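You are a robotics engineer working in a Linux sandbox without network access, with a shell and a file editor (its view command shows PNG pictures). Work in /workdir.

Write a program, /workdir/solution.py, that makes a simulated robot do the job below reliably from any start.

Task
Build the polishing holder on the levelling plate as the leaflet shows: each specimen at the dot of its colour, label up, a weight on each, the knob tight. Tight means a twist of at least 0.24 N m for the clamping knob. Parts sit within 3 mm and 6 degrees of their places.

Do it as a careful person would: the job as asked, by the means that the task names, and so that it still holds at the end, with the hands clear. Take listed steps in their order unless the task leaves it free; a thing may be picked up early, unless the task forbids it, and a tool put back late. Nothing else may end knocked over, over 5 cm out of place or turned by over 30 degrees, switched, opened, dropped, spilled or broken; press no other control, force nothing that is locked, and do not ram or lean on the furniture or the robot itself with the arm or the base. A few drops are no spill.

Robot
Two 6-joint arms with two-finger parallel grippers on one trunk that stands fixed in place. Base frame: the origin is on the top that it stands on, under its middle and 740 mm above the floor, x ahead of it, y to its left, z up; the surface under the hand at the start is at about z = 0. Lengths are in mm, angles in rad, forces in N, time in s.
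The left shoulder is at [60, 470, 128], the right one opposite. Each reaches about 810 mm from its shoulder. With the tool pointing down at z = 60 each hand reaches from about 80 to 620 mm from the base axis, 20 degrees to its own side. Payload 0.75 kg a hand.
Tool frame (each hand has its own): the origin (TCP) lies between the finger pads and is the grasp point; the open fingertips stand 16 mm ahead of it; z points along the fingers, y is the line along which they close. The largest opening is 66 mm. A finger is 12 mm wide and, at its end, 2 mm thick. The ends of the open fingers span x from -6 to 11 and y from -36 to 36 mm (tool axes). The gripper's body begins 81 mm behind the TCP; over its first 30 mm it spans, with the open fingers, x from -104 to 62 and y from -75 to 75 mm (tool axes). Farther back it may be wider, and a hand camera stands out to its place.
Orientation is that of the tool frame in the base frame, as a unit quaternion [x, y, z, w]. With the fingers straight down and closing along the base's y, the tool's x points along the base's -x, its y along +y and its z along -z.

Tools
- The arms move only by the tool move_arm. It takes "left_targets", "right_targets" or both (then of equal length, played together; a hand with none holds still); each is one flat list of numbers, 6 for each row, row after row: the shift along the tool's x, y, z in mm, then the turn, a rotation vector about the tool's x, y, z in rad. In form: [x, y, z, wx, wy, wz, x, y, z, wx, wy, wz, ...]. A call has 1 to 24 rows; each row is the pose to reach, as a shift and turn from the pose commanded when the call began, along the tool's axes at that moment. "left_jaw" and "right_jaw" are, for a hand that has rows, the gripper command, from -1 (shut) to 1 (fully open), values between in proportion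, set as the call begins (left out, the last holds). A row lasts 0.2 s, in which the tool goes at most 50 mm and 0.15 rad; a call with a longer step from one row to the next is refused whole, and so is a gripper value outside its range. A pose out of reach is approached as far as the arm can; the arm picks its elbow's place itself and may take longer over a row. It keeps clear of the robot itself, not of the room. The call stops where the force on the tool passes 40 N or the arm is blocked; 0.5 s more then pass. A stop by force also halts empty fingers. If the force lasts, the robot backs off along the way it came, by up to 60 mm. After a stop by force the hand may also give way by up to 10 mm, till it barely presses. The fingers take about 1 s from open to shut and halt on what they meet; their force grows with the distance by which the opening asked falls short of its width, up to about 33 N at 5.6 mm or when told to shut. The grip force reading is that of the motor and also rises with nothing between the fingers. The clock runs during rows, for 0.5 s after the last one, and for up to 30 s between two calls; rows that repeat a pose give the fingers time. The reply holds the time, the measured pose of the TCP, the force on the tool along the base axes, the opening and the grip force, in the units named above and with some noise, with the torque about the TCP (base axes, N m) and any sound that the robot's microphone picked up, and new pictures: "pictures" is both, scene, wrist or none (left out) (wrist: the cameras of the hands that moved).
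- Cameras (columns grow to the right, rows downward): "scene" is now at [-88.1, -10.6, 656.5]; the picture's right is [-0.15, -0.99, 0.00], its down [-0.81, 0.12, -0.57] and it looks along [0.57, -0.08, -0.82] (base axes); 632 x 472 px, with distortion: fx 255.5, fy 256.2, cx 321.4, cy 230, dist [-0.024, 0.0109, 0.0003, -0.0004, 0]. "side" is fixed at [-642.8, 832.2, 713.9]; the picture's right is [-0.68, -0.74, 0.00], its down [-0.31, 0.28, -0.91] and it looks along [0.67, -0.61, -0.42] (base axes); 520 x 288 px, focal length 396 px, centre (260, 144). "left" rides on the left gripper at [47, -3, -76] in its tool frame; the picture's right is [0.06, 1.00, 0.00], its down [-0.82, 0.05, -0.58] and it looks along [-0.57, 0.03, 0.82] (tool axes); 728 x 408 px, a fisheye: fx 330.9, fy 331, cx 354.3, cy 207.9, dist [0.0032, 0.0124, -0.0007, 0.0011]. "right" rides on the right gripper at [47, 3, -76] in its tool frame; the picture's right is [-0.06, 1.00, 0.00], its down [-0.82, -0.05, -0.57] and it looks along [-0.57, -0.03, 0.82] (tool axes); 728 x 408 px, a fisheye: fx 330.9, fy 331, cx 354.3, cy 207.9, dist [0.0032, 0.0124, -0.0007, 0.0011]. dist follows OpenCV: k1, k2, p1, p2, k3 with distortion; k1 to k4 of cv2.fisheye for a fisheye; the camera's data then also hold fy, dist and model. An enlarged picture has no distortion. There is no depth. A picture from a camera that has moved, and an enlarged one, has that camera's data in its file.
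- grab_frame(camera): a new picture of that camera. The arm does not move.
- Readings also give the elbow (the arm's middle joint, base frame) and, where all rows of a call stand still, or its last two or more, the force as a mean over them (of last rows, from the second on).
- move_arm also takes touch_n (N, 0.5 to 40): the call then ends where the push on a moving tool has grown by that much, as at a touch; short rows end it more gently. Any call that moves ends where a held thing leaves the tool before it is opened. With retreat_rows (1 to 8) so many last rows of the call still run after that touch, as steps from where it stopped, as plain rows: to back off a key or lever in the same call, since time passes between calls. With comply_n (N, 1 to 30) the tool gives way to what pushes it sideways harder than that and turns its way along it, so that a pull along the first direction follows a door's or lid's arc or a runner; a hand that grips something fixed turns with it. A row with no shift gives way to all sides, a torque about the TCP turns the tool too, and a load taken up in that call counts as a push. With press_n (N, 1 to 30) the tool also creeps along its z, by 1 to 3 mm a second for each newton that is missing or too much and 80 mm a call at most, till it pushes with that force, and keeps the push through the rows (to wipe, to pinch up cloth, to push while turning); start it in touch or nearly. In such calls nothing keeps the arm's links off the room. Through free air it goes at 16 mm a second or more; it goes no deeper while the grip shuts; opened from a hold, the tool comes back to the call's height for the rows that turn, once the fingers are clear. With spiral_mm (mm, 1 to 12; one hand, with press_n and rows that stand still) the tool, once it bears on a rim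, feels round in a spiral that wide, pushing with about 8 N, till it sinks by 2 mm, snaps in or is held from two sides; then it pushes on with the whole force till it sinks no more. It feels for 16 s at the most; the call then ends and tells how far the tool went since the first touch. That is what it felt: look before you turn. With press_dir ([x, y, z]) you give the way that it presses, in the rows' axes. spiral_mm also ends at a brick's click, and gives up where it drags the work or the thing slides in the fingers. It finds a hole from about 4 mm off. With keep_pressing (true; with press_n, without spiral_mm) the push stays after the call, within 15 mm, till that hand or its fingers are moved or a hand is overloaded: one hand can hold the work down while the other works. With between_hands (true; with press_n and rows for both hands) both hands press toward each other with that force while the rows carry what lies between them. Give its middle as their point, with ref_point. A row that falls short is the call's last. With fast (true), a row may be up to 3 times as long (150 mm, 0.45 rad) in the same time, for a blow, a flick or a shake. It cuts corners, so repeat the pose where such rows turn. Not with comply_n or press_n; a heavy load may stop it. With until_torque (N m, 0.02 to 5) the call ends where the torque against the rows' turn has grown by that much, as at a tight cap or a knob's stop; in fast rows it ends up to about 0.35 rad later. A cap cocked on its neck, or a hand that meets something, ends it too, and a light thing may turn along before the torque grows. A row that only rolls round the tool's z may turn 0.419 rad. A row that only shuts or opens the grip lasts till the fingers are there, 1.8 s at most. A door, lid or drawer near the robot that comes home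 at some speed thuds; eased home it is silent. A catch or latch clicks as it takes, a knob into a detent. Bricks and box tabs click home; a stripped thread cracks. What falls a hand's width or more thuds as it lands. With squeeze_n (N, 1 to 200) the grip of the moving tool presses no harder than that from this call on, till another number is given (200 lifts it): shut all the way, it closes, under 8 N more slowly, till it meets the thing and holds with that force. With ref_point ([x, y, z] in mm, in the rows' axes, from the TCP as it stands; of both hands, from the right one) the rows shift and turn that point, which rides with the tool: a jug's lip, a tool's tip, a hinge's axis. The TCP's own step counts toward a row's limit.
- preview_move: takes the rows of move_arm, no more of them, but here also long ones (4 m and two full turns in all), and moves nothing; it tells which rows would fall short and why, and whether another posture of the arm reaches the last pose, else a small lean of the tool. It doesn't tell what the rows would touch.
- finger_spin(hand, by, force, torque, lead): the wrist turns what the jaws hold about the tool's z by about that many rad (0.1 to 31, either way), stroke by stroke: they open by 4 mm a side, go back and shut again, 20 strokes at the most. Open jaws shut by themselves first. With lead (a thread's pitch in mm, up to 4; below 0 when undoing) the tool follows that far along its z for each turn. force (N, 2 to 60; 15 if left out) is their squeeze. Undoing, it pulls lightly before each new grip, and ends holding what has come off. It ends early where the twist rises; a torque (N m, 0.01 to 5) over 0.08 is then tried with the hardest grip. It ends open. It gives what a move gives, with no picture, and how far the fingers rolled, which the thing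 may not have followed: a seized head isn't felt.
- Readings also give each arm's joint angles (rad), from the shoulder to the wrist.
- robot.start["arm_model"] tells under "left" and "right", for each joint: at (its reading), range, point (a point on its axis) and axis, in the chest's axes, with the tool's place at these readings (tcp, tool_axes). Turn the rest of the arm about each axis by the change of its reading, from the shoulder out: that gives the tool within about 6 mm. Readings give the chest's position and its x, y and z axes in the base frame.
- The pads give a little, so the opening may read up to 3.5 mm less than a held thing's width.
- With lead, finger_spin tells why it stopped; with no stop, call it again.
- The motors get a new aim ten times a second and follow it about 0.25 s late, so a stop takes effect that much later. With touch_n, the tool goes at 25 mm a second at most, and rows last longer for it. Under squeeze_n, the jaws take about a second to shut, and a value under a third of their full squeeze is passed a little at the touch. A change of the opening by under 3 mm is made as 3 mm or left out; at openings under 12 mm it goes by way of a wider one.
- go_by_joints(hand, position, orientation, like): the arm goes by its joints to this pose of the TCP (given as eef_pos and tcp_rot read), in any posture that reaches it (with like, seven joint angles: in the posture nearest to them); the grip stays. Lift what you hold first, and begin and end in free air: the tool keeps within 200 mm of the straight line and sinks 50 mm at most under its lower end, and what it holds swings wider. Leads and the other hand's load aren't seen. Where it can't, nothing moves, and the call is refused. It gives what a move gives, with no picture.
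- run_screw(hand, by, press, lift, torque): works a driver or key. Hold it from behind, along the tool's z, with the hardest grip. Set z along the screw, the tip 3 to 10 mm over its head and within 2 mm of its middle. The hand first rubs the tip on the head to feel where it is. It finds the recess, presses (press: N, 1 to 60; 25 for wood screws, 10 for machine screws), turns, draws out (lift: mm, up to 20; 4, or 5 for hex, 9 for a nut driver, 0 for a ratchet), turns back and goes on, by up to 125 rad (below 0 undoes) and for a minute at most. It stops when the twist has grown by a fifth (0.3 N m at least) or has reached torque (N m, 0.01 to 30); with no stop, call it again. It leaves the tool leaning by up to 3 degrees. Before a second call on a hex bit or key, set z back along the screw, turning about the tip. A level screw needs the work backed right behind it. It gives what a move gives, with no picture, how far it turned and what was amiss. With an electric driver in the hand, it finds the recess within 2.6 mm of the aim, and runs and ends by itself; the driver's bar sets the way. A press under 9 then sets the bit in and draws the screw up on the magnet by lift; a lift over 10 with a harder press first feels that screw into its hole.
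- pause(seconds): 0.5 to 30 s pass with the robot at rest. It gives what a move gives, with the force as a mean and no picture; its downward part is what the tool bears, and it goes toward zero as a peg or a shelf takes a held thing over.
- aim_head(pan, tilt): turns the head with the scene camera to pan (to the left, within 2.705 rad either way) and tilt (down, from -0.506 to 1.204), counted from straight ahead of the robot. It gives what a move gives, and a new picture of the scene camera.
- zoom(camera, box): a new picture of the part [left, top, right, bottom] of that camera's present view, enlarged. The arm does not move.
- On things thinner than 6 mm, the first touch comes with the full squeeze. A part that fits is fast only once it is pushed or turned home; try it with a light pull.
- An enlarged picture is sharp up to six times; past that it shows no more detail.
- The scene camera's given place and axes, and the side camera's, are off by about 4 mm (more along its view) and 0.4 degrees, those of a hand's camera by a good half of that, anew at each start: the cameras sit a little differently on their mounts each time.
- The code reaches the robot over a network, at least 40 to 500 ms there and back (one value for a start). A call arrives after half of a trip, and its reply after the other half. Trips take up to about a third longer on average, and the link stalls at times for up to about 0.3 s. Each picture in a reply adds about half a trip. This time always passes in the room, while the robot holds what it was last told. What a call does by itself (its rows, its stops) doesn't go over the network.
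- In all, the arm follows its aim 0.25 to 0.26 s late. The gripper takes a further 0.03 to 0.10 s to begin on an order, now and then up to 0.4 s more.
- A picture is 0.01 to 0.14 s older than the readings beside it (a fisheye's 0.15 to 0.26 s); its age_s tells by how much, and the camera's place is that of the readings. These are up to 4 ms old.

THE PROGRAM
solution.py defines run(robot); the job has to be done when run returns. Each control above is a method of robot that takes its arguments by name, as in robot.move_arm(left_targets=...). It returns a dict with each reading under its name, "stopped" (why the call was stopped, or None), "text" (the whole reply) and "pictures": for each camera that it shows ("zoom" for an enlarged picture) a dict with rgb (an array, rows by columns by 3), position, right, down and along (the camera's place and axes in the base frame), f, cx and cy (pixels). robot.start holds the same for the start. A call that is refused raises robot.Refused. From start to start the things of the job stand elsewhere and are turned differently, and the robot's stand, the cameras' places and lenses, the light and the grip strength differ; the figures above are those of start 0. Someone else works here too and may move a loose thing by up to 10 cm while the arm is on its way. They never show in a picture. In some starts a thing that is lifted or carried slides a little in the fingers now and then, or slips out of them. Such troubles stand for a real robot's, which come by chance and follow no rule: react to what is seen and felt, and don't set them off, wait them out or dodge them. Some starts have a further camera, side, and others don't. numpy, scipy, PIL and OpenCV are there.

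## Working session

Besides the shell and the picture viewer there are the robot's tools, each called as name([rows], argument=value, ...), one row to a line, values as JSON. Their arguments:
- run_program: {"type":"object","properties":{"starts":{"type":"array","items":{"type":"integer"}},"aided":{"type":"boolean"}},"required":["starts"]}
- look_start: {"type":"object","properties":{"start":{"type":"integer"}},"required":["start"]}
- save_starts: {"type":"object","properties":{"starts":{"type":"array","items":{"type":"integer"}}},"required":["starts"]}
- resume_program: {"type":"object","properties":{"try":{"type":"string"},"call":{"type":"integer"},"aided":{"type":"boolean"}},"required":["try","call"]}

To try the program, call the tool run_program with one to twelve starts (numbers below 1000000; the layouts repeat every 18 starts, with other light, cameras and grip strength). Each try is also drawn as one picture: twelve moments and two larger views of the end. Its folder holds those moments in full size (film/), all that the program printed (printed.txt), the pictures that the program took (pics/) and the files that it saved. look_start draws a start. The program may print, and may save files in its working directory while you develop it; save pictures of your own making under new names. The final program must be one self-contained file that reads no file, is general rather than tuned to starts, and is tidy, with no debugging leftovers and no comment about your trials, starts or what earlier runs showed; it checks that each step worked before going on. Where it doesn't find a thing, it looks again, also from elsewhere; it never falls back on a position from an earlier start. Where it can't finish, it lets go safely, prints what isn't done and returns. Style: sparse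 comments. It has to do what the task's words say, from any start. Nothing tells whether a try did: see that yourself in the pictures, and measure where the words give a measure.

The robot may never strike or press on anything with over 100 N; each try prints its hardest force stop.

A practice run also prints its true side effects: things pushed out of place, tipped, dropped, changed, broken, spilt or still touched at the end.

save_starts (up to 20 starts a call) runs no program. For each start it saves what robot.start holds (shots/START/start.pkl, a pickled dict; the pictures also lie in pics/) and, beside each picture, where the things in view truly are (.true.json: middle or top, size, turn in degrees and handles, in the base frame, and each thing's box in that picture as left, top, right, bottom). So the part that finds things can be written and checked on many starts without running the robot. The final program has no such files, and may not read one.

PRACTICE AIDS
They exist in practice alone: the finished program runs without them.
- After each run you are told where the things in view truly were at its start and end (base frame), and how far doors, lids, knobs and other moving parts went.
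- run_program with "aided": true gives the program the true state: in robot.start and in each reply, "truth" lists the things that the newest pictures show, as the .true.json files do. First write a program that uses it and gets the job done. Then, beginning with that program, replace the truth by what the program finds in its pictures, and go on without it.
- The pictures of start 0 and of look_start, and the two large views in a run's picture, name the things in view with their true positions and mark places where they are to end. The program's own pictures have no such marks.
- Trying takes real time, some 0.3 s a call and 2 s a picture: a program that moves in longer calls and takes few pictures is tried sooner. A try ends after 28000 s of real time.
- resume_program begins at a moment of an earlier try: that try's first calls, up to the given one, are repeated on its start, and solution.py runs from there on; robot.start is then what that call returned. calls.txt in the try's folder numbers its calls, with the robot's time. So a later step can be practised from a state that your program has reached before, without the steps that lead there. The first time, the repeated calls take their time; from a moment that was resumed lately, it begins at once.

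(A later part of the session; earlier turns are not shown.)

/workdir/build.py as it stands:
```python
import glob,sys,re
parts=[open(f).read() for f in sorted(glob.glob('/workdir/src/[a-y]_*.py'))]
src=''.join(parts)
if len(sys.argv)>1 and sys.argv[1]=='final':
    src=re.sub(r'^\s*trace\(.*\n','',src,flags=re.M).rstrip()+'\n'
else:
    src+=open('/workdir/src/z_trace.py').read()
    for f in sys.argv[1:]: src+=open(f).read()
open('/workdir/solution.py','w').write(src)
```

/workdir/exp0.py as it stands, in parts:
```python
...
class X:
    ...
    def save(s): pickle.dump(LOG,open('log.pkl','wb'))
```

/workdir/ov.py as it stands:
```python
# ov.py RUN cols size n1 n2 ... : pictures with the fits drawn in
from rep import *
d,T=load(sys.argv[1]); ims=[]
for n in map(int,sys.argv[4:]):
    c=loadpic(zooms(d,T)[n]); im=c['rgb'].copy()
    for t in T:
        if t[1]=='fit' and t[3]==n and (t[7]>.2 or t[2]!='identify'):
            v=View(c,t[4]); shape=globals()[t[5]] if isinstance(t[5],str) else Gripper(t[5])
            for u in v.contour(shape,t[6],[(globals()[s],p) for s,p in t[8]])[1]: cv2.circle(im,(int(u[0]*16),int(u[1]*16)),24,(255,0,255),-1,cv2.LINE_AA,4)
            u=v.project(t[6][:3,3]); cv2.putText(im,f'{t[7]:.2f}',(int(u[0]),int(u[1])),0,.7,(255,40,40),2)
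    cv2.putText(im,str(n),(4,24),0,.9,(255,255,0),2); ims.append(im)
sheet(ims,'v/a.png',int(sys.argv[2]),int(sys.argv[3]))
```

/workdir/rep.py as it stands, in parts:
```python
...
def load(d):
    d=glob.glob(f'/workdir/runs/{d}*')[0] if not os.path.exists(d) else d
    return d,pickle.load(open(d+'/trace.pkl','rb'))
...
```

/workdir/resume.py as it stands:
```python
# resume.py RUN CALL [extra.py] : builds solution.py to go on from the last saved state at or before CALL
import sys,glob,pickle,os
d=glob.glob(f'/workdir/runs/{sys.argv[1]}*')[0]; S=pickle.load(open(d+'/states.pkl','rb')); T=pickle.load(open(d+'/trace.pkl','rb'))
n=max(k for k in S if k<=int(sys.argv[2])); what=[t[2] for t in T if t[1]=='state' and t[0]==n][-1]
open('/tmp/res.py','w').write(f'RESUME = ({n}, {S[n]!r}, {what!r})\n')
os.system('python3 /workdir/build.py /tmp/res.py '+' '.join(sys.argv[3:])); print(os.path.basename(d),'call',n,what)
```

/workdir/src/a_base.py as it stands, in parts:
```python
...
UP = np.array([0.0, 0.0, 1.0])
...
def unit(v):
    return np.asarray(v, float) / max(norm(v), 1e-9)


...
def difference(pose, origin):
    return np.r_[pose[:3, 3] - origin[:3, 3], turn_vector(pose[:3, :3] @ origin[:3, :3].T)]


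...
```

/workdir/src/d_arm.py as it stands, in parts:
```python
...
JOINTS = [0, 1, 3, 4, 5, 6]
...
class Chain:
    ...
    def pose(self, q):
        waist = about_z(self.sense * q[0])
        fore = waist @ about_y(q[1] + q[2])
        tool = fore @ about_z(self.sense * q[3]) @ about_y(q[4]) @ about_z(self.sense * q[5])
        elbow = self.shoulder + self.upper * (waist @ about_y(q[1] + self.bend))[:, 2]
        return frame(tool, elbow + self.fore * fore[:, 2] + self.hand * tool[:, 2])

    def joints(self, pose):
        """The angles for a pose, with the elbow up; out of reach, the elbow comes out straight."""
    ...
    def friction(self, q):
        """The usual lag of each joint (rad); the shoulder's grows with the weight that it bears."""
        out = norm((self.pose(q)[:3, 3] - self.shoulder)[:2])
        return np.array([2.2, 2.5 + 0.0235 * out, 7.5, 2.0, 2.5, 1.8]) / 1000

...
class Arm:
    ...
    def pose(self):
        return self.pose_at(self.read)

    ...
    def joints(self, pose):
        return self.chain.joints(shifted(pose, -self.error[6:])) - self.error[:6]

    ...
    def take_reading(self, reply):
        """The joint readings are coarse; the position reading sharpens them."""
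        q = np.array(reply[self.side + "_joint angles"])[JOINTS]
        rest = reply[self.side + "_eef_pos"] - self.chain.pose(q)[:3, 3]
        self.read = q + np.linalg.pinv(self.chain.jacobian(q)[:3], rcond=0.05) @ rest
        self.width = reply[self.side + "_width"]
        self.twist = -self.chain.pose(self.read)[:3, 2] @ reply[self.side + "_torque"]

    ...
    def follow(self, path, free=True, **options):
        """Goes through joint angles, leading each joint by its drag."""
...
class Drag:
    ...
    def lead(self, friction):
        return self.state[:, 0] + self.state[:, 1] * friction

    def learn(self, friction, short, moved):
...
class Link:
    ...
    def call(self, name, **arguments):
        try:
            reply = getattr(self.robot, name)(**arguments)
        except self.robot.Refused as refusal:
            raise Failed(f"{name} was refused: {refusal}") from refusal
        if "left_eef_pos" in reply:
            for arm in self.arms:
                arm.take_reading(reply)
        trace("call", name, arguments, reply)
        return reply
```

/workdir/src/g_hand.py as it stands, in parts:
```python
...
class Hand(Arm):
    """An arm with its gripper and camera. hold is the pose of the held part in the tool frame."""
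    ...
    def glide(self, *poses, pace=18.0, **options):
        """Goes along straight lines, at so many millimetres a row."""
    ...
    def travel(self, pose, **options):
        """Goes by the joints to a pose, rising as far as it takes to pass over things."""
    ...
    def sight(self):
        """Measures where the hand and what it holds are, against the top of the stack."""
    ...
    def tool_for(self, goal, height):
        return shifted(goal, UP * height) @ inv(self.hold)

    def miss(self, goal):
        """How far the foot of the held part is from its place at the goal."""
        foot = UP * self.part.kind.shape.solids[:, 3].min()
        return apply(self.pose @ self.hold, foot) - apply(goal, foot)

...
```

```bash
cd /workdir && export OMP_NUM_THREADS=1 && cat > j.py <<'EOF'
from rep import *
d,T=load(sys.argv[1]); a,b=map(int,sys.argv[2:4]); last=None
for t in T:
    if t[1]=='call' and 'left_eef_pos' in t[3]: prev,last=last,t
    if t[1]=='follow' and a<=t[0]<=b:
        s=t[2]; q=np.array(last[3][s+'_joint angles'])[JOINTS]; q0=np.array(prev[3][s+'_joint angles'])[JOINTS]
        print(t[0],s[0],'rows',last[2+0] and last[3-0] and [v for k,v in T[T.index(t)-1][3].items() if 'targets' in k] if 0 else '', 'moved',((q-q0)*1000).round().astype(int),'err',difference(t[4],t[3])[:3].round(1),'sag',(t[5][:,0]*1000).round().astype(int),'k',t[5][:,1].round(1),'F',last[3][s+'_wrist_force'])
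EOF
sed -i "s/last\[3\]/last[4]/g; s/prev\[3\]/prev[4]/g; s/in t\[3\]:/in t[4]:/; s/'rows',.*if 0 else '', //" j.py; python3 j.py 020_start3 242 275;  python3 j.py 020_start3 420 447
```

```text
243 r moved [  0 -51 -70   0 123   4] err [ 0.3 -0.3 -1.6] sag [ -2 -19   3  12  -8  -1] k [1.1 1.  0.8 0.9 1.1 1.2] F [-0.2, -0.3, -4.5]
244 r moved [-341 -342  344   11  -32   30] err [-0.9 -0.1  3. ] sag [ -2 -19  -3  12  -2  -1] k [1.1 1.  0.9 0.9 1.1 1.2] F [5.6, 9.4, 0.1]
246 r moved [  0  36   7  -5 -19  -2] err [0.6 0.1 1.3] sag [  0 -10  -8   4   3  -2] k [1.1 1.  0.8 0.9 1.1 1.2] F [0.9, 0.4, 2.4]
248 r moved [ 0  2  5  0 -7  0] err [ 0.6 -0.3 -1.1] sag [  0 -11  -5   7   0  -3] k [1.1 0.9 0.8 0.7 1.1 1.2] F [4.4, 9.3, -0.1]
249 r moved [ 2 -2  2  0  0  2] err [-0.2 -0.  -0.9] sag [  0 -12  -4   7  -2  -3] k [1.1 1.  0.9 0.7 1.1 1.2] F [3.5, 6.0, -2.3]
250 r moved [  0   2  12   0 -33   0] err [1.2 2.5 7.4] sag [  0 -13  -4   7  -3  -3] k [1.1 1.  0.9 0.7 1.1 1.2] F [0.8, 2.3, 15.0]
251 r moved [  0  -2 -16   0  28  -2] err [0.7 1.6 0.3] sag [  0 -13  -4   7  -3  -3] k [1.1 1.  0.9 0.7 1.1 1.2] F [0.3, 0.3, -4.6]
253 r moved [  0 -26  40   0 -44  -2] err [-0.2  0.3  1.2] sag [  0 -13  -2   7  -2  -2] k [1.1 1.  0.8 0.7 1.1 1.2] F [4.7, 10.3, 0.7]
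254 r moved [ -5   2  20   6 -42  -7] err [1.9 3.  7. ] sag [ -2 -14  -1   9  -4  -3] k [1.2 1.  0.8 0.8 1.2 1.2] F [1.3, 3.7, 14.6]
255 r moved [ -2  -3 -13  -1  30   4] err [ 0.7  0.  -0.3] sag [ -2 -14  -1   9  -4  -3] k [1.2 1.  0.8 0.8 1.2 1.2] F [-0.3, 0.6, -5.4]
257 r moved [   2  -86  136   -4 -180    3] err [ 0.6 -0.1  0.6] sag [ -1 -13  -1   9  -3  -3] k [1.2 1.  0.8 0.8 1.3 1.2] F [4.2, 8.3, -0.6]
258 r moved [ 0  0  0  7  0 -9] err [-0.6  0.5  0.6] sag [  0 -13  -1  10  -2  -5] k [1.2 1.  0.8 0.8 1.3 1.2] F [-2.0, -4.7, -1.0]
259 r moved [ 2  4  0 -3  2  6] err [-0.8  0.2 -0.8] sag [  0 -12  -2   8  -2  -1] k [1.2 1.  0.8 0.6 1.3 1. ] F [-3.3, -5.7, -1.7]
260 r moved [ 0 -2  0 -2  3  7] err [-0.5 -0.4 -0.1] sag [  0 -12  -2   7  -2  -1] k [1.2 1.  0.8 0.7 1.3 1. ] F [1.5, 3.1, -3.8]
261 r moved [-2  0  0 -2 -1 -6] err [-0.1 -0.2  0.2] sag [  0 -12  -2   6  -2  -2] k [1.2 1.  0.8 0.7 1.3 0.9] F [-0.5, -0.4, -1.2]
262 r moved [  0   3  14   0 -33  -1] err [1.2 1.8 7.2] sag [  0 -12  -2   6  -2  -2] k [1.2 1.  0.8 0.7 1.3 0.9] F [0.1, 1.0, 13.9]
263 r moved [  9  -5 -14  -5  33  12] err [-0.2 -0.3  0.4] sag [  0 -12  -2   6  -2  -2] k [1.2 1.  0.8 0.7 1.3 0.9] F [0.8, -0.7, -4.9]
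265 r moved [ -4 -26  48   0 -72  -5] err [0.8 0.4 0.9] sag [ -2 -12  -2   6  -2  -4] k [1.2 1.  0.8 0.7 1.3 0.8] F [4.2, 9.2, -1.0]
266 r moved [ 0 -4  5  0 -5  0] err [ 0.4 -0.5  0.2] sag [ -2 -13   0   8  -4  -3] k [1.1 1.  0.9 0.7 1.5 0.8] F [4.2, 9.3, 0.5]
267 r moved [  0   0   5   2 -11   5] err [ 0.6 -0.2 -0.9] sag [ -2 -13   1   9  -5  -3] k [1.1 1.  0.9 0.8 1.5 0.8] F [2.2, 3.8, 0.5]
268 r moved [ 0  0  0  2  2 -7] err [ 0.  -0.3 -0.9] sag [ -2 -13   0  10  -4  -4] k [1.1 1.  0.9 0.8 1.5 0.8] F [-0.7, -2.1, -3.0]
269 r moved [  0   4  16  -2 -38   5] err [1.9 1.9 6.4] sag [ -2 -13  -1   9  -3  -3] k [1.1 1.  1.  0.8 1.5 0.7] F [0.9, 2.6, 13.7]
270 r moved [ -2 -16  -4   2  33  -7] err [ 0.4 -0.2  1.2] sag [ -2 -13  -1   9  -3  -3] k [1.1 1.  1.  0.8 1.5 0.7] F [1.6, 3.1, -4.5]
272 r moved [  -1  -66  107   10 -129   -2] err [-0.5 -0.8  0.7] sag [ -1 -12  -1   9  -2  -2] k [1.1 1.  1.  0.8 1.6 0.6] F [3.9, 7.8, -0.1]
273 r moved [ 0  0  1  0 -9  0] err [ 0.1  0.2 -0. ] sag [ -2 -11  -2  11  -4  -5] k [1.1 1.  1.  0.8 1.6 0.7] F [-1.3, -0.6, 1.9]
274 r moved [ -4  10  16   9 -37 -14] err [0.9 1.9 5.4] sag [ -2 -10  -2  12  -2  -8] k [1.1 1.  1.  0.8 1.6 0.7] F [0.4, 1.0, 12.5]
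421 r moved [  21   47   71  -23 -117   17] err [  1.5 -10.9  -1.1] sag [  1 -23  25 -20  -1  42] k [1.1 1.  1.1 1.1 1.4 1.1] F [0.5, 1.0, 2.1]
423 r moved [  0  14 -17  21  14   0] err [-1.7 -6.8 -2.7] sag [ 4 -9 10 -1  5 45] k [1.1 1.1 1.1 1.1 1.4 1.2] F [-3.4, -8.0, -3.3]
424 r moved [  0   3 -12   7   7  -1] err [-2.2 -4.1 -1. ] sag [ 4 -4  0  1  7 44] k [1.1 1.1 1.4 1.2 1.5 1.2] F [-2.0, -5.5, -1.4]
425 r moved [ 0  4 -9 -5  0  0] err [-0.7 -2.4 -0.3] sag [ 4 -2 -4  0  6 44] k [1.1 1.1 1.5 1.2 1.4 1.2] F [-3.0, -6.4, -1.6]
426 r moved [ 0  3 -5  0  0  1] err [ 0.  -0.8  0.5] sag [ 4 -1 -5  1  5 44] k [1.1 1.1 1.6 1.1 1.5 1.3] F [-1.0, -5.1, -1.3]
427 r moved [ 0  0  0  5 -4  0] err [-0.6 -0.1  0.4] sag [ 4 -1 -5  2  5 43] k [1.1 1.1 1.6 1.2 1.5 1.3] F [0.0, 1.8, 1.5]
428 r moved [ 0  0  0  0  0 -7] err [-0.6 -0.1  0.1] sag [ 4 -1 -5  1  5 43] k [1.1 1.1 1.6 1.1 1.5 1.3] F [-2.0, -5.5, -2.3]
429 r moved [ 0  4 -4  0  0  9] err [ 0.1  0.8 -0.7] sag [ 4 -1 -5  0  5 44] k [1.1 1.1 1.6 1.2 1.5 1.3] F [-3.8, -8.2, -2.8]
430 r moved [  4   1  28  -1 -49  -3] err [-0.1  2.9  8.2] sag [ 4 -1 -5 -1  5 43] k [1.1 1.1 1.6 1.3 1.5 1.1] F [1.1, 4.4, 17.4]
431 r moved [ -2 -10 -23  -4  46  -4] err [-0.4 -0.1  1.4] sag [ 4 -1 -5 -1  5 43] k [1.1 1.1 1.6 1.3 1.5 1.1] F [0.7, 0.6, -5.5]
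433 r moved [ -26 -101  163   52 -204  -40] err [-0.9 -3.7 -1.5] sag [ 3  1 -6  0  6 44] k [1.2 1.  1.6 1.2 1.5 1.1] F [3.8, 8.5, -0.7]
434 r moved [  2   0  -2   0 -14   2] err [ 0.2 -0.1 -0. ] sag [ 6  2 -8 -3  1 48] k [1.2 1.  1.5 1.2 1.6 1.1] F [-2.0, -4.5, -2.0]
435 r moved [  1   8  19   0 -44  -2] err [0.5 2.6 7.7] sag [ 7  2 -9 -5  3 49] k [1.3 1.  1.6 1.3 1.6 1.1] F [-0.2, 1.5, 16.7]
436 r moved [  2   4  11   2 -52   2] err [ 1.7  8.8 16.3] sag [ 7  2 -9 -5  3 49] k [1.3 1.  1.6 1.3 1.6 1.1] F [1.8, 5.6, 19.4]
437 r moved [ -7 -12 -37   0  99  -7] err [-0.1  0.9  1.8] sag [ 7  2 -9 -5  3 49] k [1.3 1.  1.6 1.3 1.6 1.1] F [0.2, -0.4, -5.5]
439 r moved [ -54 -199  401  313 -613 -314] err [-2.2 -1.3 -1.2] sag [ 8  4 -9 -8  3 52] k [1.3 1.  1.6 1.3 1.6 1. ] F [2.8, 7.7, -1.2]
440 r moved [ 17  -2 -14 -28  -6  36] err [-4.   4.8  4.4] sag [ 22   4 -12 -37  -9  81] k [1.3 1.  1.6 1.3 1.6 1. ] F [-1.5, -3.1, -2.7]
441 r moved [ -1   2  20 -16 -14   7] err [-3.4  0.2 -2.5] sag [ 20   4  -8 -53 -13  97] k [1.2 1.  1.5 2.  1.6 1.7] F [0.8, 1.7, 2.0]
442 r moved [  0  -2 -13 -14   7  21] err [-1.5  2.   2. ] sag [ 20   3 -10 -66 -11 110] k [1.2 1.  1.4 2.4 1.6 2.1] F [-0.5, 1.5, -6.9]
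443 r moved [  0   0   6 -16   0   5] err [-1.3 -0.1 -0.7] sag [ 20   3 -10 -75 -11 118] k [1.2 1.  1.4 2.5 1.6 2.3] F [0.3, 0.5, 1.9]
444 r moved [ -2   2 -14   2   3   2] err [0.3 3.  3.8] sag [ 20   3 -10 -79 -11 123] k [1.2 1.  1.4 2.5 1.6 2.4] F [-2.1, -3.0, -3.6]
445 r moved [  2   0  15 -14  -9  19] err [ 0.1 -0.9 -1.5] sag [ 20   3  -8 -83 -11 128] k [1.2 1.  1.3 2.5 1.6 2.5] F [1.3, 1.9, -1.5]
446 r moved [ -4  36  23  63 -52 -71] err [ 0.3  0.3 -0.3] sag [ 20   3  -9 -82  -9 126] k [1.2 1.  1.2 2.5 1.6 2.4] F [1.9, 0.3, 3.4]
447 r moved [ -5  20  12  54 -31 -61] err [0.4 0.7 1.9] sag [ 20   3  -9 -82  -9 126] k [1.2 1.  1.2 2.5 1.6 2.4] F [1.0, -2.5, 7.4]
```

```bash
cd /workdir && export OMP_NUM_THREADS=1 && python3 rep.py 020_start3 243 275 sight @measure_hold| cut -c1-150;  python3 rep.py 020_start3 316 325 sight; python3 rep.py 020_start3 418 452 sight; python3 ov.py 020_start3 3 480 247 252 256 422 432 438
```

```text
245 fit measure_hold #245 KNOB [271.3 -67.  124.2] t1.1 s0.67
245 sight [-0.5 -1.  0.4][ 0.2 -0.1 0.1] s0.51 hold [ 0.6 -0.2  9.7] ax [ 0.01  0.01 -1.  ]
247 fit measure_hold #247 KNOB [272.5 -66.9 106.5] t0.3 s0.68
247 sight [ 0.2 0.1 -0.3][ 0. -0. -0.1] s0.61 hold [ 0.8 -0.2  9.4] ax [ 0.  0. -1.]
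252 fit measure_hold #252 KNOB [272.7 -65.3 105.5] t2.0 s0.66
252 sight [-0.  0.1 0.2][ 0.1 -0. -0. ] s0.62 hold [ 0.8 -0.2  9.2] ax [-0.03  0.01 -1.  ]
256 fit measure_hold #256 KNOB [274.2 -66.7 104.8] t7.2 s0.71
256 sight [-0.1 0.1 -0.3][-0. -0.  0.1] s0.60 hold [ 0.7 -0.2  9.1] ax [-0.16  0.01 -0.99]
264 fit measure_hold #264 KNOB [271.  -66.3 105.9] t3.2 s0.71
264 sight [-0. -0.1 -0.2][0. 0.1 0.1] s0.55 hold [ 1.  -0.2  8.6] ax [-0.22  0.02 -0.98]
271 fit measure_hold #271 KNOB [273.8 -64.9 103.7] t5.3 s0.51
271 sight [-0.1 0.1 -0.2][ 0.1 0.1 -0. ] s0.57 hold [-2.1 -0.3 11.8] ax [-0.31  0.03 -0.95]
319 sight [-0.1 -0.6 1. ][-0.  0.1 -0.1] s0.52 hold [ 0.4 -0.2 10.1] ax [ 0.01  0.01 -1.  ]
321 sight [0. 0.1 0.1][-0.1 0.  0.1] s0.61 hold [ 0.6 -0.2  9.8] ax [ 0.02  0.   -1.  ]
420 sight [ 0.4 -0.3 -0.4][-0.4 0.  0.2] s0.53 hold [ 3.8 -0.1 21.5] ax [ 0.   -0.03 -1.  ]
422 sight [-0.  0.2 -0.5][ 0.2 -0.1 -0.1] s0.42 hold [ 3.6 -0.2 22.2] ax [ 0.   -0.02 -1.  ]
432 sight [-0.3 0.  0.3][-0.1 0.1 -0. ] s0.47 hold [ 4.4 -0.4 22. ] ax [-0.17  0.   -0.99]
438 sight [-0.2 -0.1 -0.3][-0.1 0.2 0.1] s0.49 hold [ 8.2 -0.3 17.6] ax [-0.58  0.01 -0.81]
450 sight [-1.  0.3 -0.1][0.1 0.4 0.4] s0.48 hold [ 8.2 -0.3 17.6] ax [-0.58  0.01 -0.81]
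```

View /workdir/v/a.png

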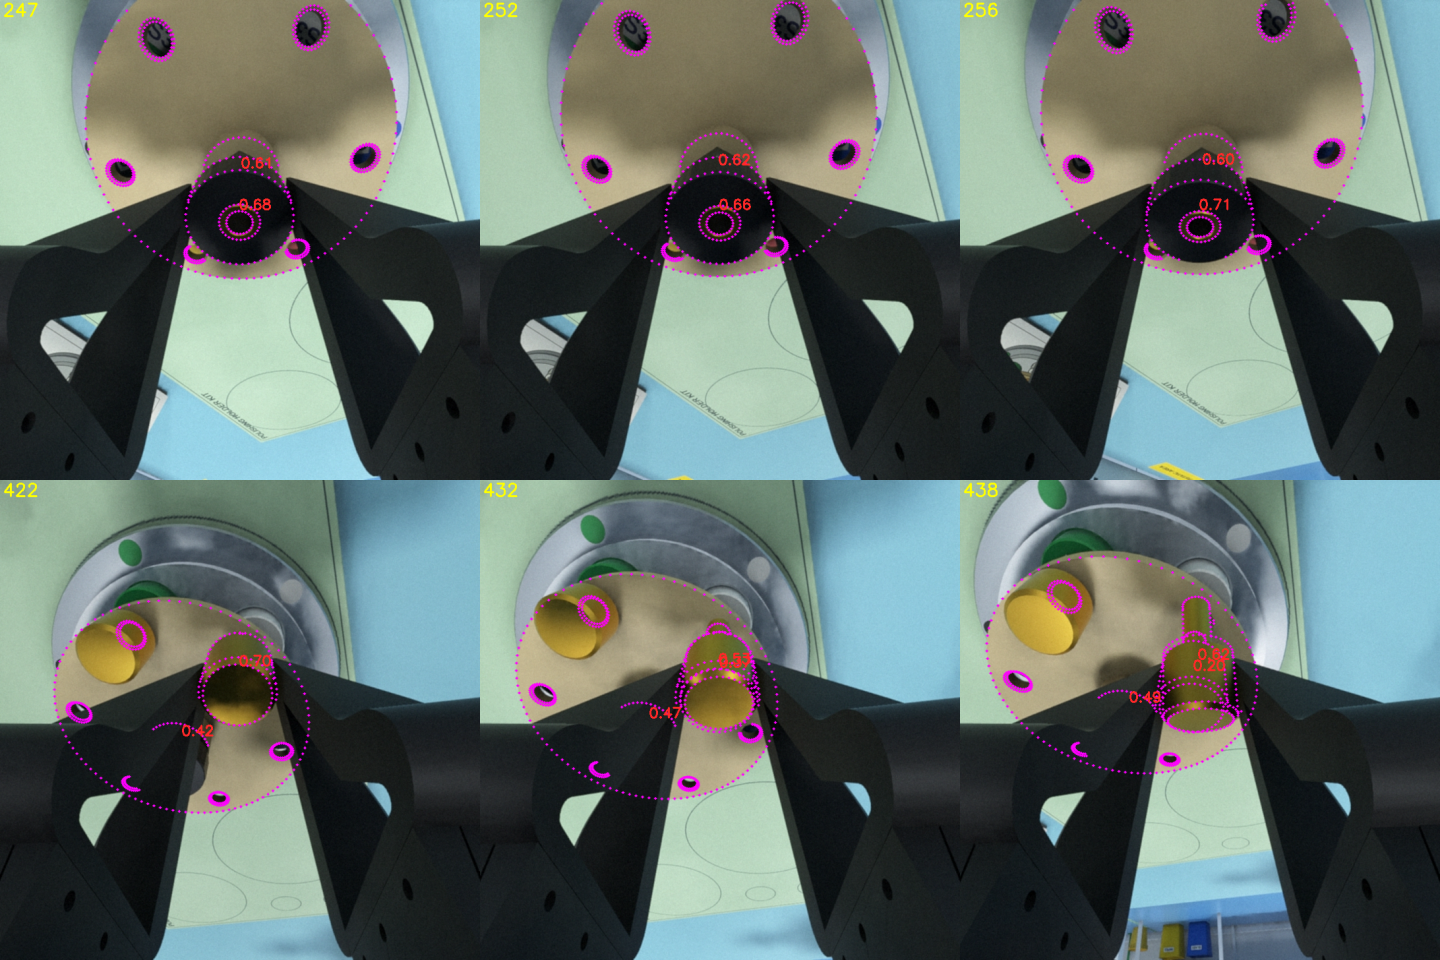

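```bash
cd /workdir && cat > x1.py <<'EOF'
def _sync(self, pose):
    q = self.chain.joints(pose)
    self.link.call("go_by_joints", hand=self.side, position=pose[:3,3].tolist(), orientation=Rotation.from_matrix(pose[:3,:3]).as_quat().tolist(), like=np.insert(q, 2, 0).tolist())
    self.command = pose
def _exp(self, goal):
    np.set_printoptions(suppress=True, precision=1, linewidth=200)
    self.travel(self.tool_for(goal, 45)); self.sight()
    out = unit((self.pose[:3,3]-self.chain.shoulder)*(1,1,0)); B = np.array([out, np.cross(UP,out), UP])
    def m(h): return B @ self.miss(goal) - UP*h
    def line(h):
        for _ in range(7):
            self.follow([self.joints(self.tool_for(goal, h))])
            if norm(self.miss(goal)[:2]) < 0.55: break
    for name in ("steps", "slow", "sync", "steps", "joints"):
        if name == "sync":
            q0 = self.read; c0 = self.link.call("pause", seconds=0.5)["clock"]; _sync(self, self.command); print("sync moved", (self.read-q0)*1000, "lag", (self.read-self.chain.joints(self.command))*1000, self.link.call("pause", seconds=0.5)["clock"]-c0); continue
        E = []
        for rep in range(3 if name != "slow" else 6):
            self.glide(self.tool_for(goal, 45)); line(40)
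            if name == "slow":
                self.glide(self.tool_for(goal, 35), pace=1, free=False); E.append(m(35))
                self.glide(self.tool_for(goal, 30), pace=1, free=False); E.append(m(30))
            for h in np.arange(37.5, 19, -2.5) if name != "slow" else ():
                q = self.joints(self.tool_for(goal, h))
                if name == "steps": self.follow([q])
                else:
                    before = self.read; slope = np.sign(q-before)*self.chain.friction(q)
                    _sync(self, self.chain.pose(q + self.drag.lead(slope))); self.drag.learn(slope, q-self.read, self.read-before)
                E.append(m(h))
        E = np.array(E); print(name, "sd", E.std(0).round(2).tolist(), "mean", E.mean(0)); print(" radial", E[:,0]); print(" tang", E[:,1]); print(" z", E[:,2])
    raise SystemExit
Hand.build_in = _exp
EOF
python3 resume.py 020_start3 234 x1.py
```

```text
020_start3 call 234 step
```

resume_program(try="020_start3", call=234)

```text
start 3: the program ran to its end; ended at 570 s after 152 calls; force stops 0; side effects: ph knob is still touched; picture: runs/021_start3/film.png
truly, at the start (base frame, mm): specimen disc middle [213.0, 145.0, 20.0], turned 167.0 degrees; guide disc middle [494.0, 270.0, 18.0], turned 147.0 degrees; spacer ring middle [230.0, 295.0, 14.0], turned 163.0 degrees; green specimen middle [263.0, -282.0, 20.0], turned 92.0 degrees; load weight middle [320.0, -220.0, 32.0], turned -90.0 degrees; black specimen middle [177.0, -190.0, 20.0], turned -58.0 degrees; load weight middle [320.0, -290.0, 32.0], turned -90.0 degrees; yellow specimen middle [209.0, -340.0, 20.0], turned -17.0 degrees; load weight middle [311.0, -431.0, 31.0], turned 16.0 degrees; red specimen middle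 [261.0, -404.0, 20.0], turned -143.0 degrees; load weight middle [460.0, -247.0, 31.0], turned 159.0 degrees; blue specimen middle [189.0, -271.0, 20.0], turned 12.0 degrees; load weight middle [380.0, -290.0, 32.0], turned -90.0 degrees; white specimen middle [258.0, -220.0, 20.0], turned -90.0 degrees; load weight middle [460.0, -355.0, 31.0], turned -127.0 degrees; clamping knob middle [339.0, 181.0, 17.0], turned -78.0 degrees
truly, at the end (base frame, mm): specimen disc middle [270.0, -60.0, 32.0], turned 150.0 degrees; guide disc middle [270.0, -60.0, 67.0], turned 90.0 degrees; spacer ring middle [270.0, -59.0, 50.0], turned 122.0 degrees; green specimen middle [270.0, -116.0, 32.0], turned 112.0 degrees; load weight middle [320.0, -220.0, 32.0], turned -90.0 degrees; black specimen middle [318.0, -89.0, 32.0], turned -19.0 degrees; load weight middle [320.0, -290.0, 32.0], turned -90.0 degrees; yellow specimen middle [319.0, -31.0, 32.0], turned 91.0 degrees; load weight middle [311.0, -431.0, 31.0], turned 16.0 degrees; red specimen middle [270.0, -3.0, 32.0], turned 126.0 degrees; load weight middle [460.0, -247.0, 31.0], turned 159.0 degrees; blue specimen middle [221.0, -32.0, 32.0], turned -28.0 degrees; load weight middle [380.0, -290.0, 32.0], turned -90.0 degrees; white specimen middle [221.0, -87.0, 32.0], turned -54.0 degrees; load weight middle [460.0, -355.0, 31.0], turned -127.0 degrees; clamping knob middle [270.0, -59.0, 113.0], turned -127.0 degrees
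steps sd [0.49, 0.22, 1.13] mean [-0.1  0.1 -0.3]
 radial [-0.2  0.1 -0.3 -0.4 -0.7  0.3 -0.9 -1.  -0.7 -0.7  0.3 -0.8 -0.1 -0.5  0.  -0.   0.4  0.4 -0.   0.8  0.7 -0.1  0.4  0.1]
 tang [ 0.3  0.4  0.5  0.4  0.2  0.2  0.1  0.1  0.4  0.1  0.  -0.2 -0.4  0.  -0.1  0.1  0.  -0.3  0.1 -0.   0.2  0.2 -0.1  0.3]
 z [-0.2 -0.8 -0.9 -1.3 -1.7  0.7 -2.1 -0.9 -1.6 -0.4  1.2 -1.3 -1.4 -1.1 -1.2 -0.2  1.5  0.8 -0.2  0.7  1.6  2.1 -0.4 -0.2]
slow sd [0.28, 0.24, 0.46] mean [-0.3 -0.1  0.3]
 radial [-0.6 -0.1 -0.2 -0.5 -0.2 -0.  -0.3 -0.8  0.1  0.2 -0.4 -0.5]
 tang [ 0.1 -0.1  0.2 -0.4 -0.4 -0.   0.1 -0.4 -0.4  0.1  0.2 -0.3]
 z [ 0.6  1.3  0.3  0.4 -0.6  0.  -0.1  0.6  0.3 -0.2  0.4  0.3]
sync moved [  0.6   2.7  10.9   0.2 -10.1   0. ] lag [ 1.3  2.9  4.1 -6.8 -1.2 -1. ] 2.099999999999966
steps sd [0.62, 0.4, 0.85] mean [-0.2 -0.  -0.3]
 radial [-0.3 -1.1 -0.6 -0.2  0.4 -0.1 -1.2  0.  -0.7 -0.2 -0.3 -0.6  1.   0.2  0.6  1.2 -0.4 -0.5 -0.4 -0.8 -0.3 -0.7  0.1  0.8]
 tang [-0.  -0.1  0.1 -0.5  0.7  0.7  0.1 -0.  -1.1 -0.4 -0.3 -0.3 -0.1 -0.5 -0.2 -0.   0.   0.4  0.   0.4  0.   0.4  0.4  0.3]
 z [-1.  -0.7 -0.9 -1.4 -0.8  0.  -2.2  0.4 -1.  -0.2 -1.   0.1  1.8  0.4 -0.4  1.  -0.3 -1.2 -0.7 -0.4  0.5 -0.4 -0.4  0.9]
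joints sd [0.38, 0.27, 0.73] mean [-0.1  0.  -0. ]
 radial [-0.6 -0.2 -0.1  0.2 -0.5 -0.7  0.2  0.4 -0.1  0.1  0.1 -0.1 -0.3 -0.6  0.1  0.3  1.1 -0.6 -0.2  0.1  0.1 -0.1 -0.2 -0.4]
 tang [ 0.2 -0.1  0.3  0.4 -0.1  0.3  0.2 -0.4 -0.  -0.4  0.6  0.6 -0.3  0.  -0.2 -0.1  0.3 -0.1 -0.3 -0.  -0.1  0.1  0.1 -0. ]
 z [-1.5 -0.2 -0.   0.9  0.2 -1.4  1.3  0.1 -0.2  1.6  0.3 -0.1 -0.4 -0.1  0.5 -0.   0.   0.1  0.6  0.3  0.1 -1.4 -0.4 -0.7]
Traceback (most recent call last):
  File "solution.py", line 1794, in run
    job.run()
    ~~~~~~~^^
  File "solution.py", line 1722, in run
    if self.step():
       ~~~~~~~~~^^
  File "solution.py", line 1782, in method
    return plain(self)
  File "solution.py", line 1698, in step
    self.move(part)
    ~~~~~~~~~^^^^^^
  File "solution.py", line 1593, in move
    hand.build_in(goal)
    ~~~~~~~~~~~~~^^^^^^
  File "solution.py", line 1830, in _exp
    raise SystemExit
SystemExit
```

```bash
cd /workdir && export OMP_NUM_THREADS=1 && cat > ins.py <<'EOF'
# ins.py RUNPREFIX : insertion attempts per kind
from rep import *
from collections import defaultdict
S=defaultdict(list)
for d in sorted(sum((glob.glob(f'runs/{a}*') for a in sys.argv[1:]),[])):
    T=load(d)[1]; cur=None
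    for t in T:
        if t[1]=='plan': kind=t[2].split()[-1] if 'disc' not in t[2] else t[2]; cur=None; first=True
        if t[1]=='lined': cur=[d.split('start')[1],t[0],first,[]]; S[kind].append(cur); first=False
        if t[1]=='lower' and cur: cur[3].append((t[2],t[3][2]))
        if t[1]=='trouble': cur=None
for k,v in S.items():
    bad=[a for a in v if a[3] and a[3][-1][1]>3]; ok=[a for a in v if a[3] and a[3][-1][1]<=3]
    print(k,'first tries',sum(a[2] for a in v),'blocked first',sum(a[2] for a in bad),'blocked later',sum(not a[2] for a in bad),'| max lag of good ones %.1f'%max([z-x for a in ok for x,z in a[3][:-1]]+[0]),'final %.1f..%.1f'%(min(a[3][-1][1] for a in ok),max(a[3][-1][1] for a in ok)))
    if bad: print('    ',' '.join(f'{a[0]}:{a[1]}@{a[3][-1][1]:.1f}' for a in bad[:24]))
EOF
python3 ins.py 020 019_start0; python3 rep.py 020_start1 plan trouble survey | grep -B2 -A4 TROUB | cut -c1-250; python3 rep.py 020_start3 462 560 plan take lower trouble survey @find | cut -c1-200 | head -40
```

```text
specimen disc first tries 7 blocked first 0 blocked later 0 | max lag of good ones 3.2 final -1.2..0.6
specimen first tries 42 blocked first 1 blocked later 3 | max lag of good ones 6.7 final -1.7..0.7
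     7:130@6.7 7:133@7.3 7:139@8.7 7:143@7.2
ring first tries 7 blocked first 0 blocked later 0 | max lag of good ones 3.3 final -0.3..0.7
guide disc first tries 6 blocked first 0 blocked later 0 | max lag of good ones 1.8 final -1.4..-0.3
knob first tries 7 blocked first 1 blocked later 4 | max lag of good ones 0.0 final 0.6..1.0
     3:249@5.4 3:253@5.0 3:261@5.3 3:268@4.5 3:273@3.4
weight first tries 35 blocked first 1 blocked later 1 | max lag of good ones 7.9 final -1.9..2.5
     3:429@17.5 3:434@14.3
220 PLAN guide disc left lean -24 cost 0.9/0.4 final True
256 survey claNone loa[398, -169, 1] loa[418, -343, 0] loa[381, -417, 1] loa[321, -277, 0] loa[321, -347, 0] loa[320, -416, 0]
260 TROUBLE Failed('no way to take the clamping knob')
279 survey claNone loa[398, -169, 0] loa[418, -344, 0] loa[381, -417, 1] loa[321, -277, 0] loa[321, -347, 0] loa[320, -416, 0]
293 survey claNone loa[398, -169, 0] loa[418, -344, 0] loa[381, -417, 1] loa[321, -277, 0] loa[321, -347, 0] loa[320, -416, 0]
297 TROUBLE Failed('no way to take the clamping knob')
316 survey claNone loa[418, -344, 0] loa[398, -169, 1] loa[380, -417, 1] loa[321, -277, 0] loa[321, -347, 0] loa[320, -416, 0]
330 survey claNone loa[418, -344, 0] loa[398, -169, 0] loa[380, -417, 1] loa[321, -277, 0] loa[321, -347, 0] loa[320, -416, 0]
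340 PLAN clamping knob left lean 0 cost 5.1/0.0 final False
342 PLAN clamping knob left lean 0 cost 5.1/0.0 final False
462 survey loa[322, -296, 0] loa[382, -296, 0] loa[322, -227, 0] loa[312, -436, 1] loa[215, -95, 23]
462 PLAN load weight right lean 0 cost 0.0/0.0 final True
464 fit find #464 WEIGHT [ 383.2 -295.9   31.5] t0.2 s0.61
464 fit find #464 WEIGHT [ 321.4 -232.1   41. ] t0.2 s0.00
464 PLAN load weight right lean 0 cost 0.0/0.0 final True
468 take [-0.1 -0.1  0. ]
477 lower 10 [ 0.8  1.  12.7]
478 lower -2 [0.8 1.2 0. ]
481 PLAN load weight right lean 0 cost 0.0/0.0 final True
483 fit find #483 WEIGHT [ 322.6 -225.5   31.1] t1.2 s0.64
483 PLAN load weight right lean 0 cost 0.0/0.0 final True
486 take [-1.1  1.2 -1.6]
488 TROUBLE Failed('the right arm stopped: stopped in row 7 (right hand): the held thing left the tool; the commanded pose is now the measured one')
501 survey loa[214, -91, 13] loa[322, -227, 0] loa[320, -444, 91] loa[381, -297, 0]
501 PLAN load weight right lean -44 cost 2.7/1.3 final True
503 TROUBLE Failed('the load weight is not where it was')
515 survey loa[322, -227, 0] loa[214, -95, 18] loa[381, -297, 0] loa[320, -444, 91]
515 PLAN load weight right lean -44 cost 2.7/1.3 final True
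517 TROUBLE Failed('the load weight is not where it was')
529 survey loa[322, -227, 0] loa[214, -95, 22] loa[381, -297, 0] loa[320, -444, 91]
529 PLAN load weight right lean -44 cost 2.7/1.3 final True
531 TROUBLE Failed('the load weight is not where it was')
543 survey loa[322, -227, 0] loa[214, -95, 18] loa[381, -297, 0] loa[320, -444, 91]
543 PLAN load weight right lean -44 cost 2.7/1.3 final True
545 TROUBLE Failed('the load weight is not where it was')
```

```bash
cd /workdir && export OMP_NUM_THREADS=1 && python3 rep.py 020_start3 448 460 check;  python3 rep.py 020_start3 490 504 @identify | awk '{s=substr($NF,2); if (s>0.25) print}' | cut -c1-100; python3 rep.py 020_start1 1 20 survey | cut -c1-400; python3 rep.py 020_start1 240 256 @identify | grep KNOB | head; python3 - <<'EOF'
from rep import *
d,T=load('020_start1'); print([(t[0],t[3]) for t in T if t[1]=='call' and t[2]=='zoom' and 240<t[0]<250])
EOF
```

```text
450 CHECK load weight [-1.2  1.1  0.2  1.6 -0.3  7.3] s0.68
452 CHECK load weight [-2.7  1.7 -0.9  3.2  0.7  3.9] s0.63
455 CHECK load weight [-0.9 -0.2 -0.6  1.1 -0.   0.4] s0.51
456 CHECK load weight [-1.4  1.1 -0.6  1.8  0.4  0.3] s0.02
456 CHECK load weight [-8.6  0.  -4.4  9.6  0.9  0.5] s0.02
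456 CHECK load weight [-9.9  6.6 -4.9 12.8  0.7  0.2] s0.02
456 CHECK load weight [-2.7  1.7 -0.9  3.2  0.8  4. ] s0.64
456 CHECK load weight [ 3.4  0.3  1.9  3.9 -0.4  0.5] s0.01
496 fit identify #496 WEIGHT [ 322.9 -227.5   29.2] t0.2 s0.57
496 fit identify #496 WEIGHT [ 330.1 -231.7   29.9] t22.1 s0.43
496 fit identify #496 WEIGHT [ 321.9 -446.5   17.1] t90.9 s0.53
496 fit identify #496 WEIGHT [ 322.1 -446.5   20.3] t15.2 s0.49
497 fit identify #497 WEIGHT [ 320.7 -224.5   32.4] t23.4 s0.43
497 fit identify #497 WEIGHT [212.2 -91.1  81.8] t0.4 s0.44
497 fit identify #497 WEIGHT [216.2 -91.8  82. ] t12.8 s0.71
499 fit identify #499 WEIGHT [ 323.5 -227.5   28.9] t0.2 s0.59
499 fit identify #499 WEIGHT [ 329.6 -231.7   29. ] t20.7 s0.39
499 fit identify #499 WEIGHT [ 322.  -446.5   16.7] t91.5 s0.54
499 fit identify #499 WEIGHT [ 323.4 -447.8   21. ] t21.9 s0.38
499 fit identify #499 WEIGHT [ 382.7 -298.2   28.5] t0.4 s0.58
499 fit identify #499 WEIGHT [ 387.8 -300.    28.8] t16.9 s0.37
499 fit identify #499 WEIGHT [210.7 -90.5  81.3] t0.1 s0.46
499 fit identify #499 WEIGHT [217.4 -85.2  83.2] t20.6 s0.60
500 fit identify #500 WEIGHT [ 322.7 -227.4   29.9] t0.4 s0.57
500 fit identify #500 WEIGHT [ 330.5 -234.5   31.8] t23.1 s0.49
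500 fit identify #500 WEIGHT [223.7 -94.1  81.6] t179.9 s0.40
500 fit identify #500 WEIGHT [216.8 -95.9  82. ] t22.0 s0.56
251 fit identify #251 KNOB [ 140.2 -424.2   24.4] t90.1 s0.16
251 fit identify #251 KNOB [ 141.3 -432.    23.1] t154.7 s0.14
[(242, {'camera': 'scene', 'box': [327, 159, 426, 250]}), (243, {'camera': 'scene', 'box': [365, 194, 595, 346]}), (244, {'camera': 'scene', 'box': [224, 194, 439, 346]}), (245, {'camera': 'scene', 'box': [70, 195, 293, 346]}), (246, {'camera': 'scene', 'box': [359, 114, 548, 230]}), (247, {'camera': 'scene', 'box': [241, 115, 418, 231]}), (248, {'camera': 'scene', 'box': [114, 115, 297, 231]}), (249, {'camera': 'scene', 'box': [446, 221, 632, 389]})]
```

```bash
cd /workdir && export OMP_NUM_THREADS=1 && python3 ov.py 020_start1 2 640 245 248 && cp v/a.png v/b.png && python3 ov.py 020_start3 4 400 450 496 497 503 && python3 -c "
from PIL import Image
a,b=Image.open('v/a.png'),Image.open('v/b.png'); m=Image.new('RGB',(1600,a.height+b.height)); m.paste(b,(0,0)); m.paste(a,(0,b.height)); m.save('v/a.png')"; python3 rep.py 020_start1 1 30 survey | cut -c1-400
```

```text
24 survey spe[254, 88, 0] gre[258, -346, 1] bla[100, -239, 1] yel[241, -474, 1] red[257, -415, 1] blu[152, -361, 17] whi[258, -276, 0] spa[211, 250, 0] gui[449, 230, 0] claNone loa[418, -344, 0] loa[398, -169, 1] loa[380, -417, 1] loa[321, -347, 0] loa[321, -277, 0] loa[320, -416, 0]
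```

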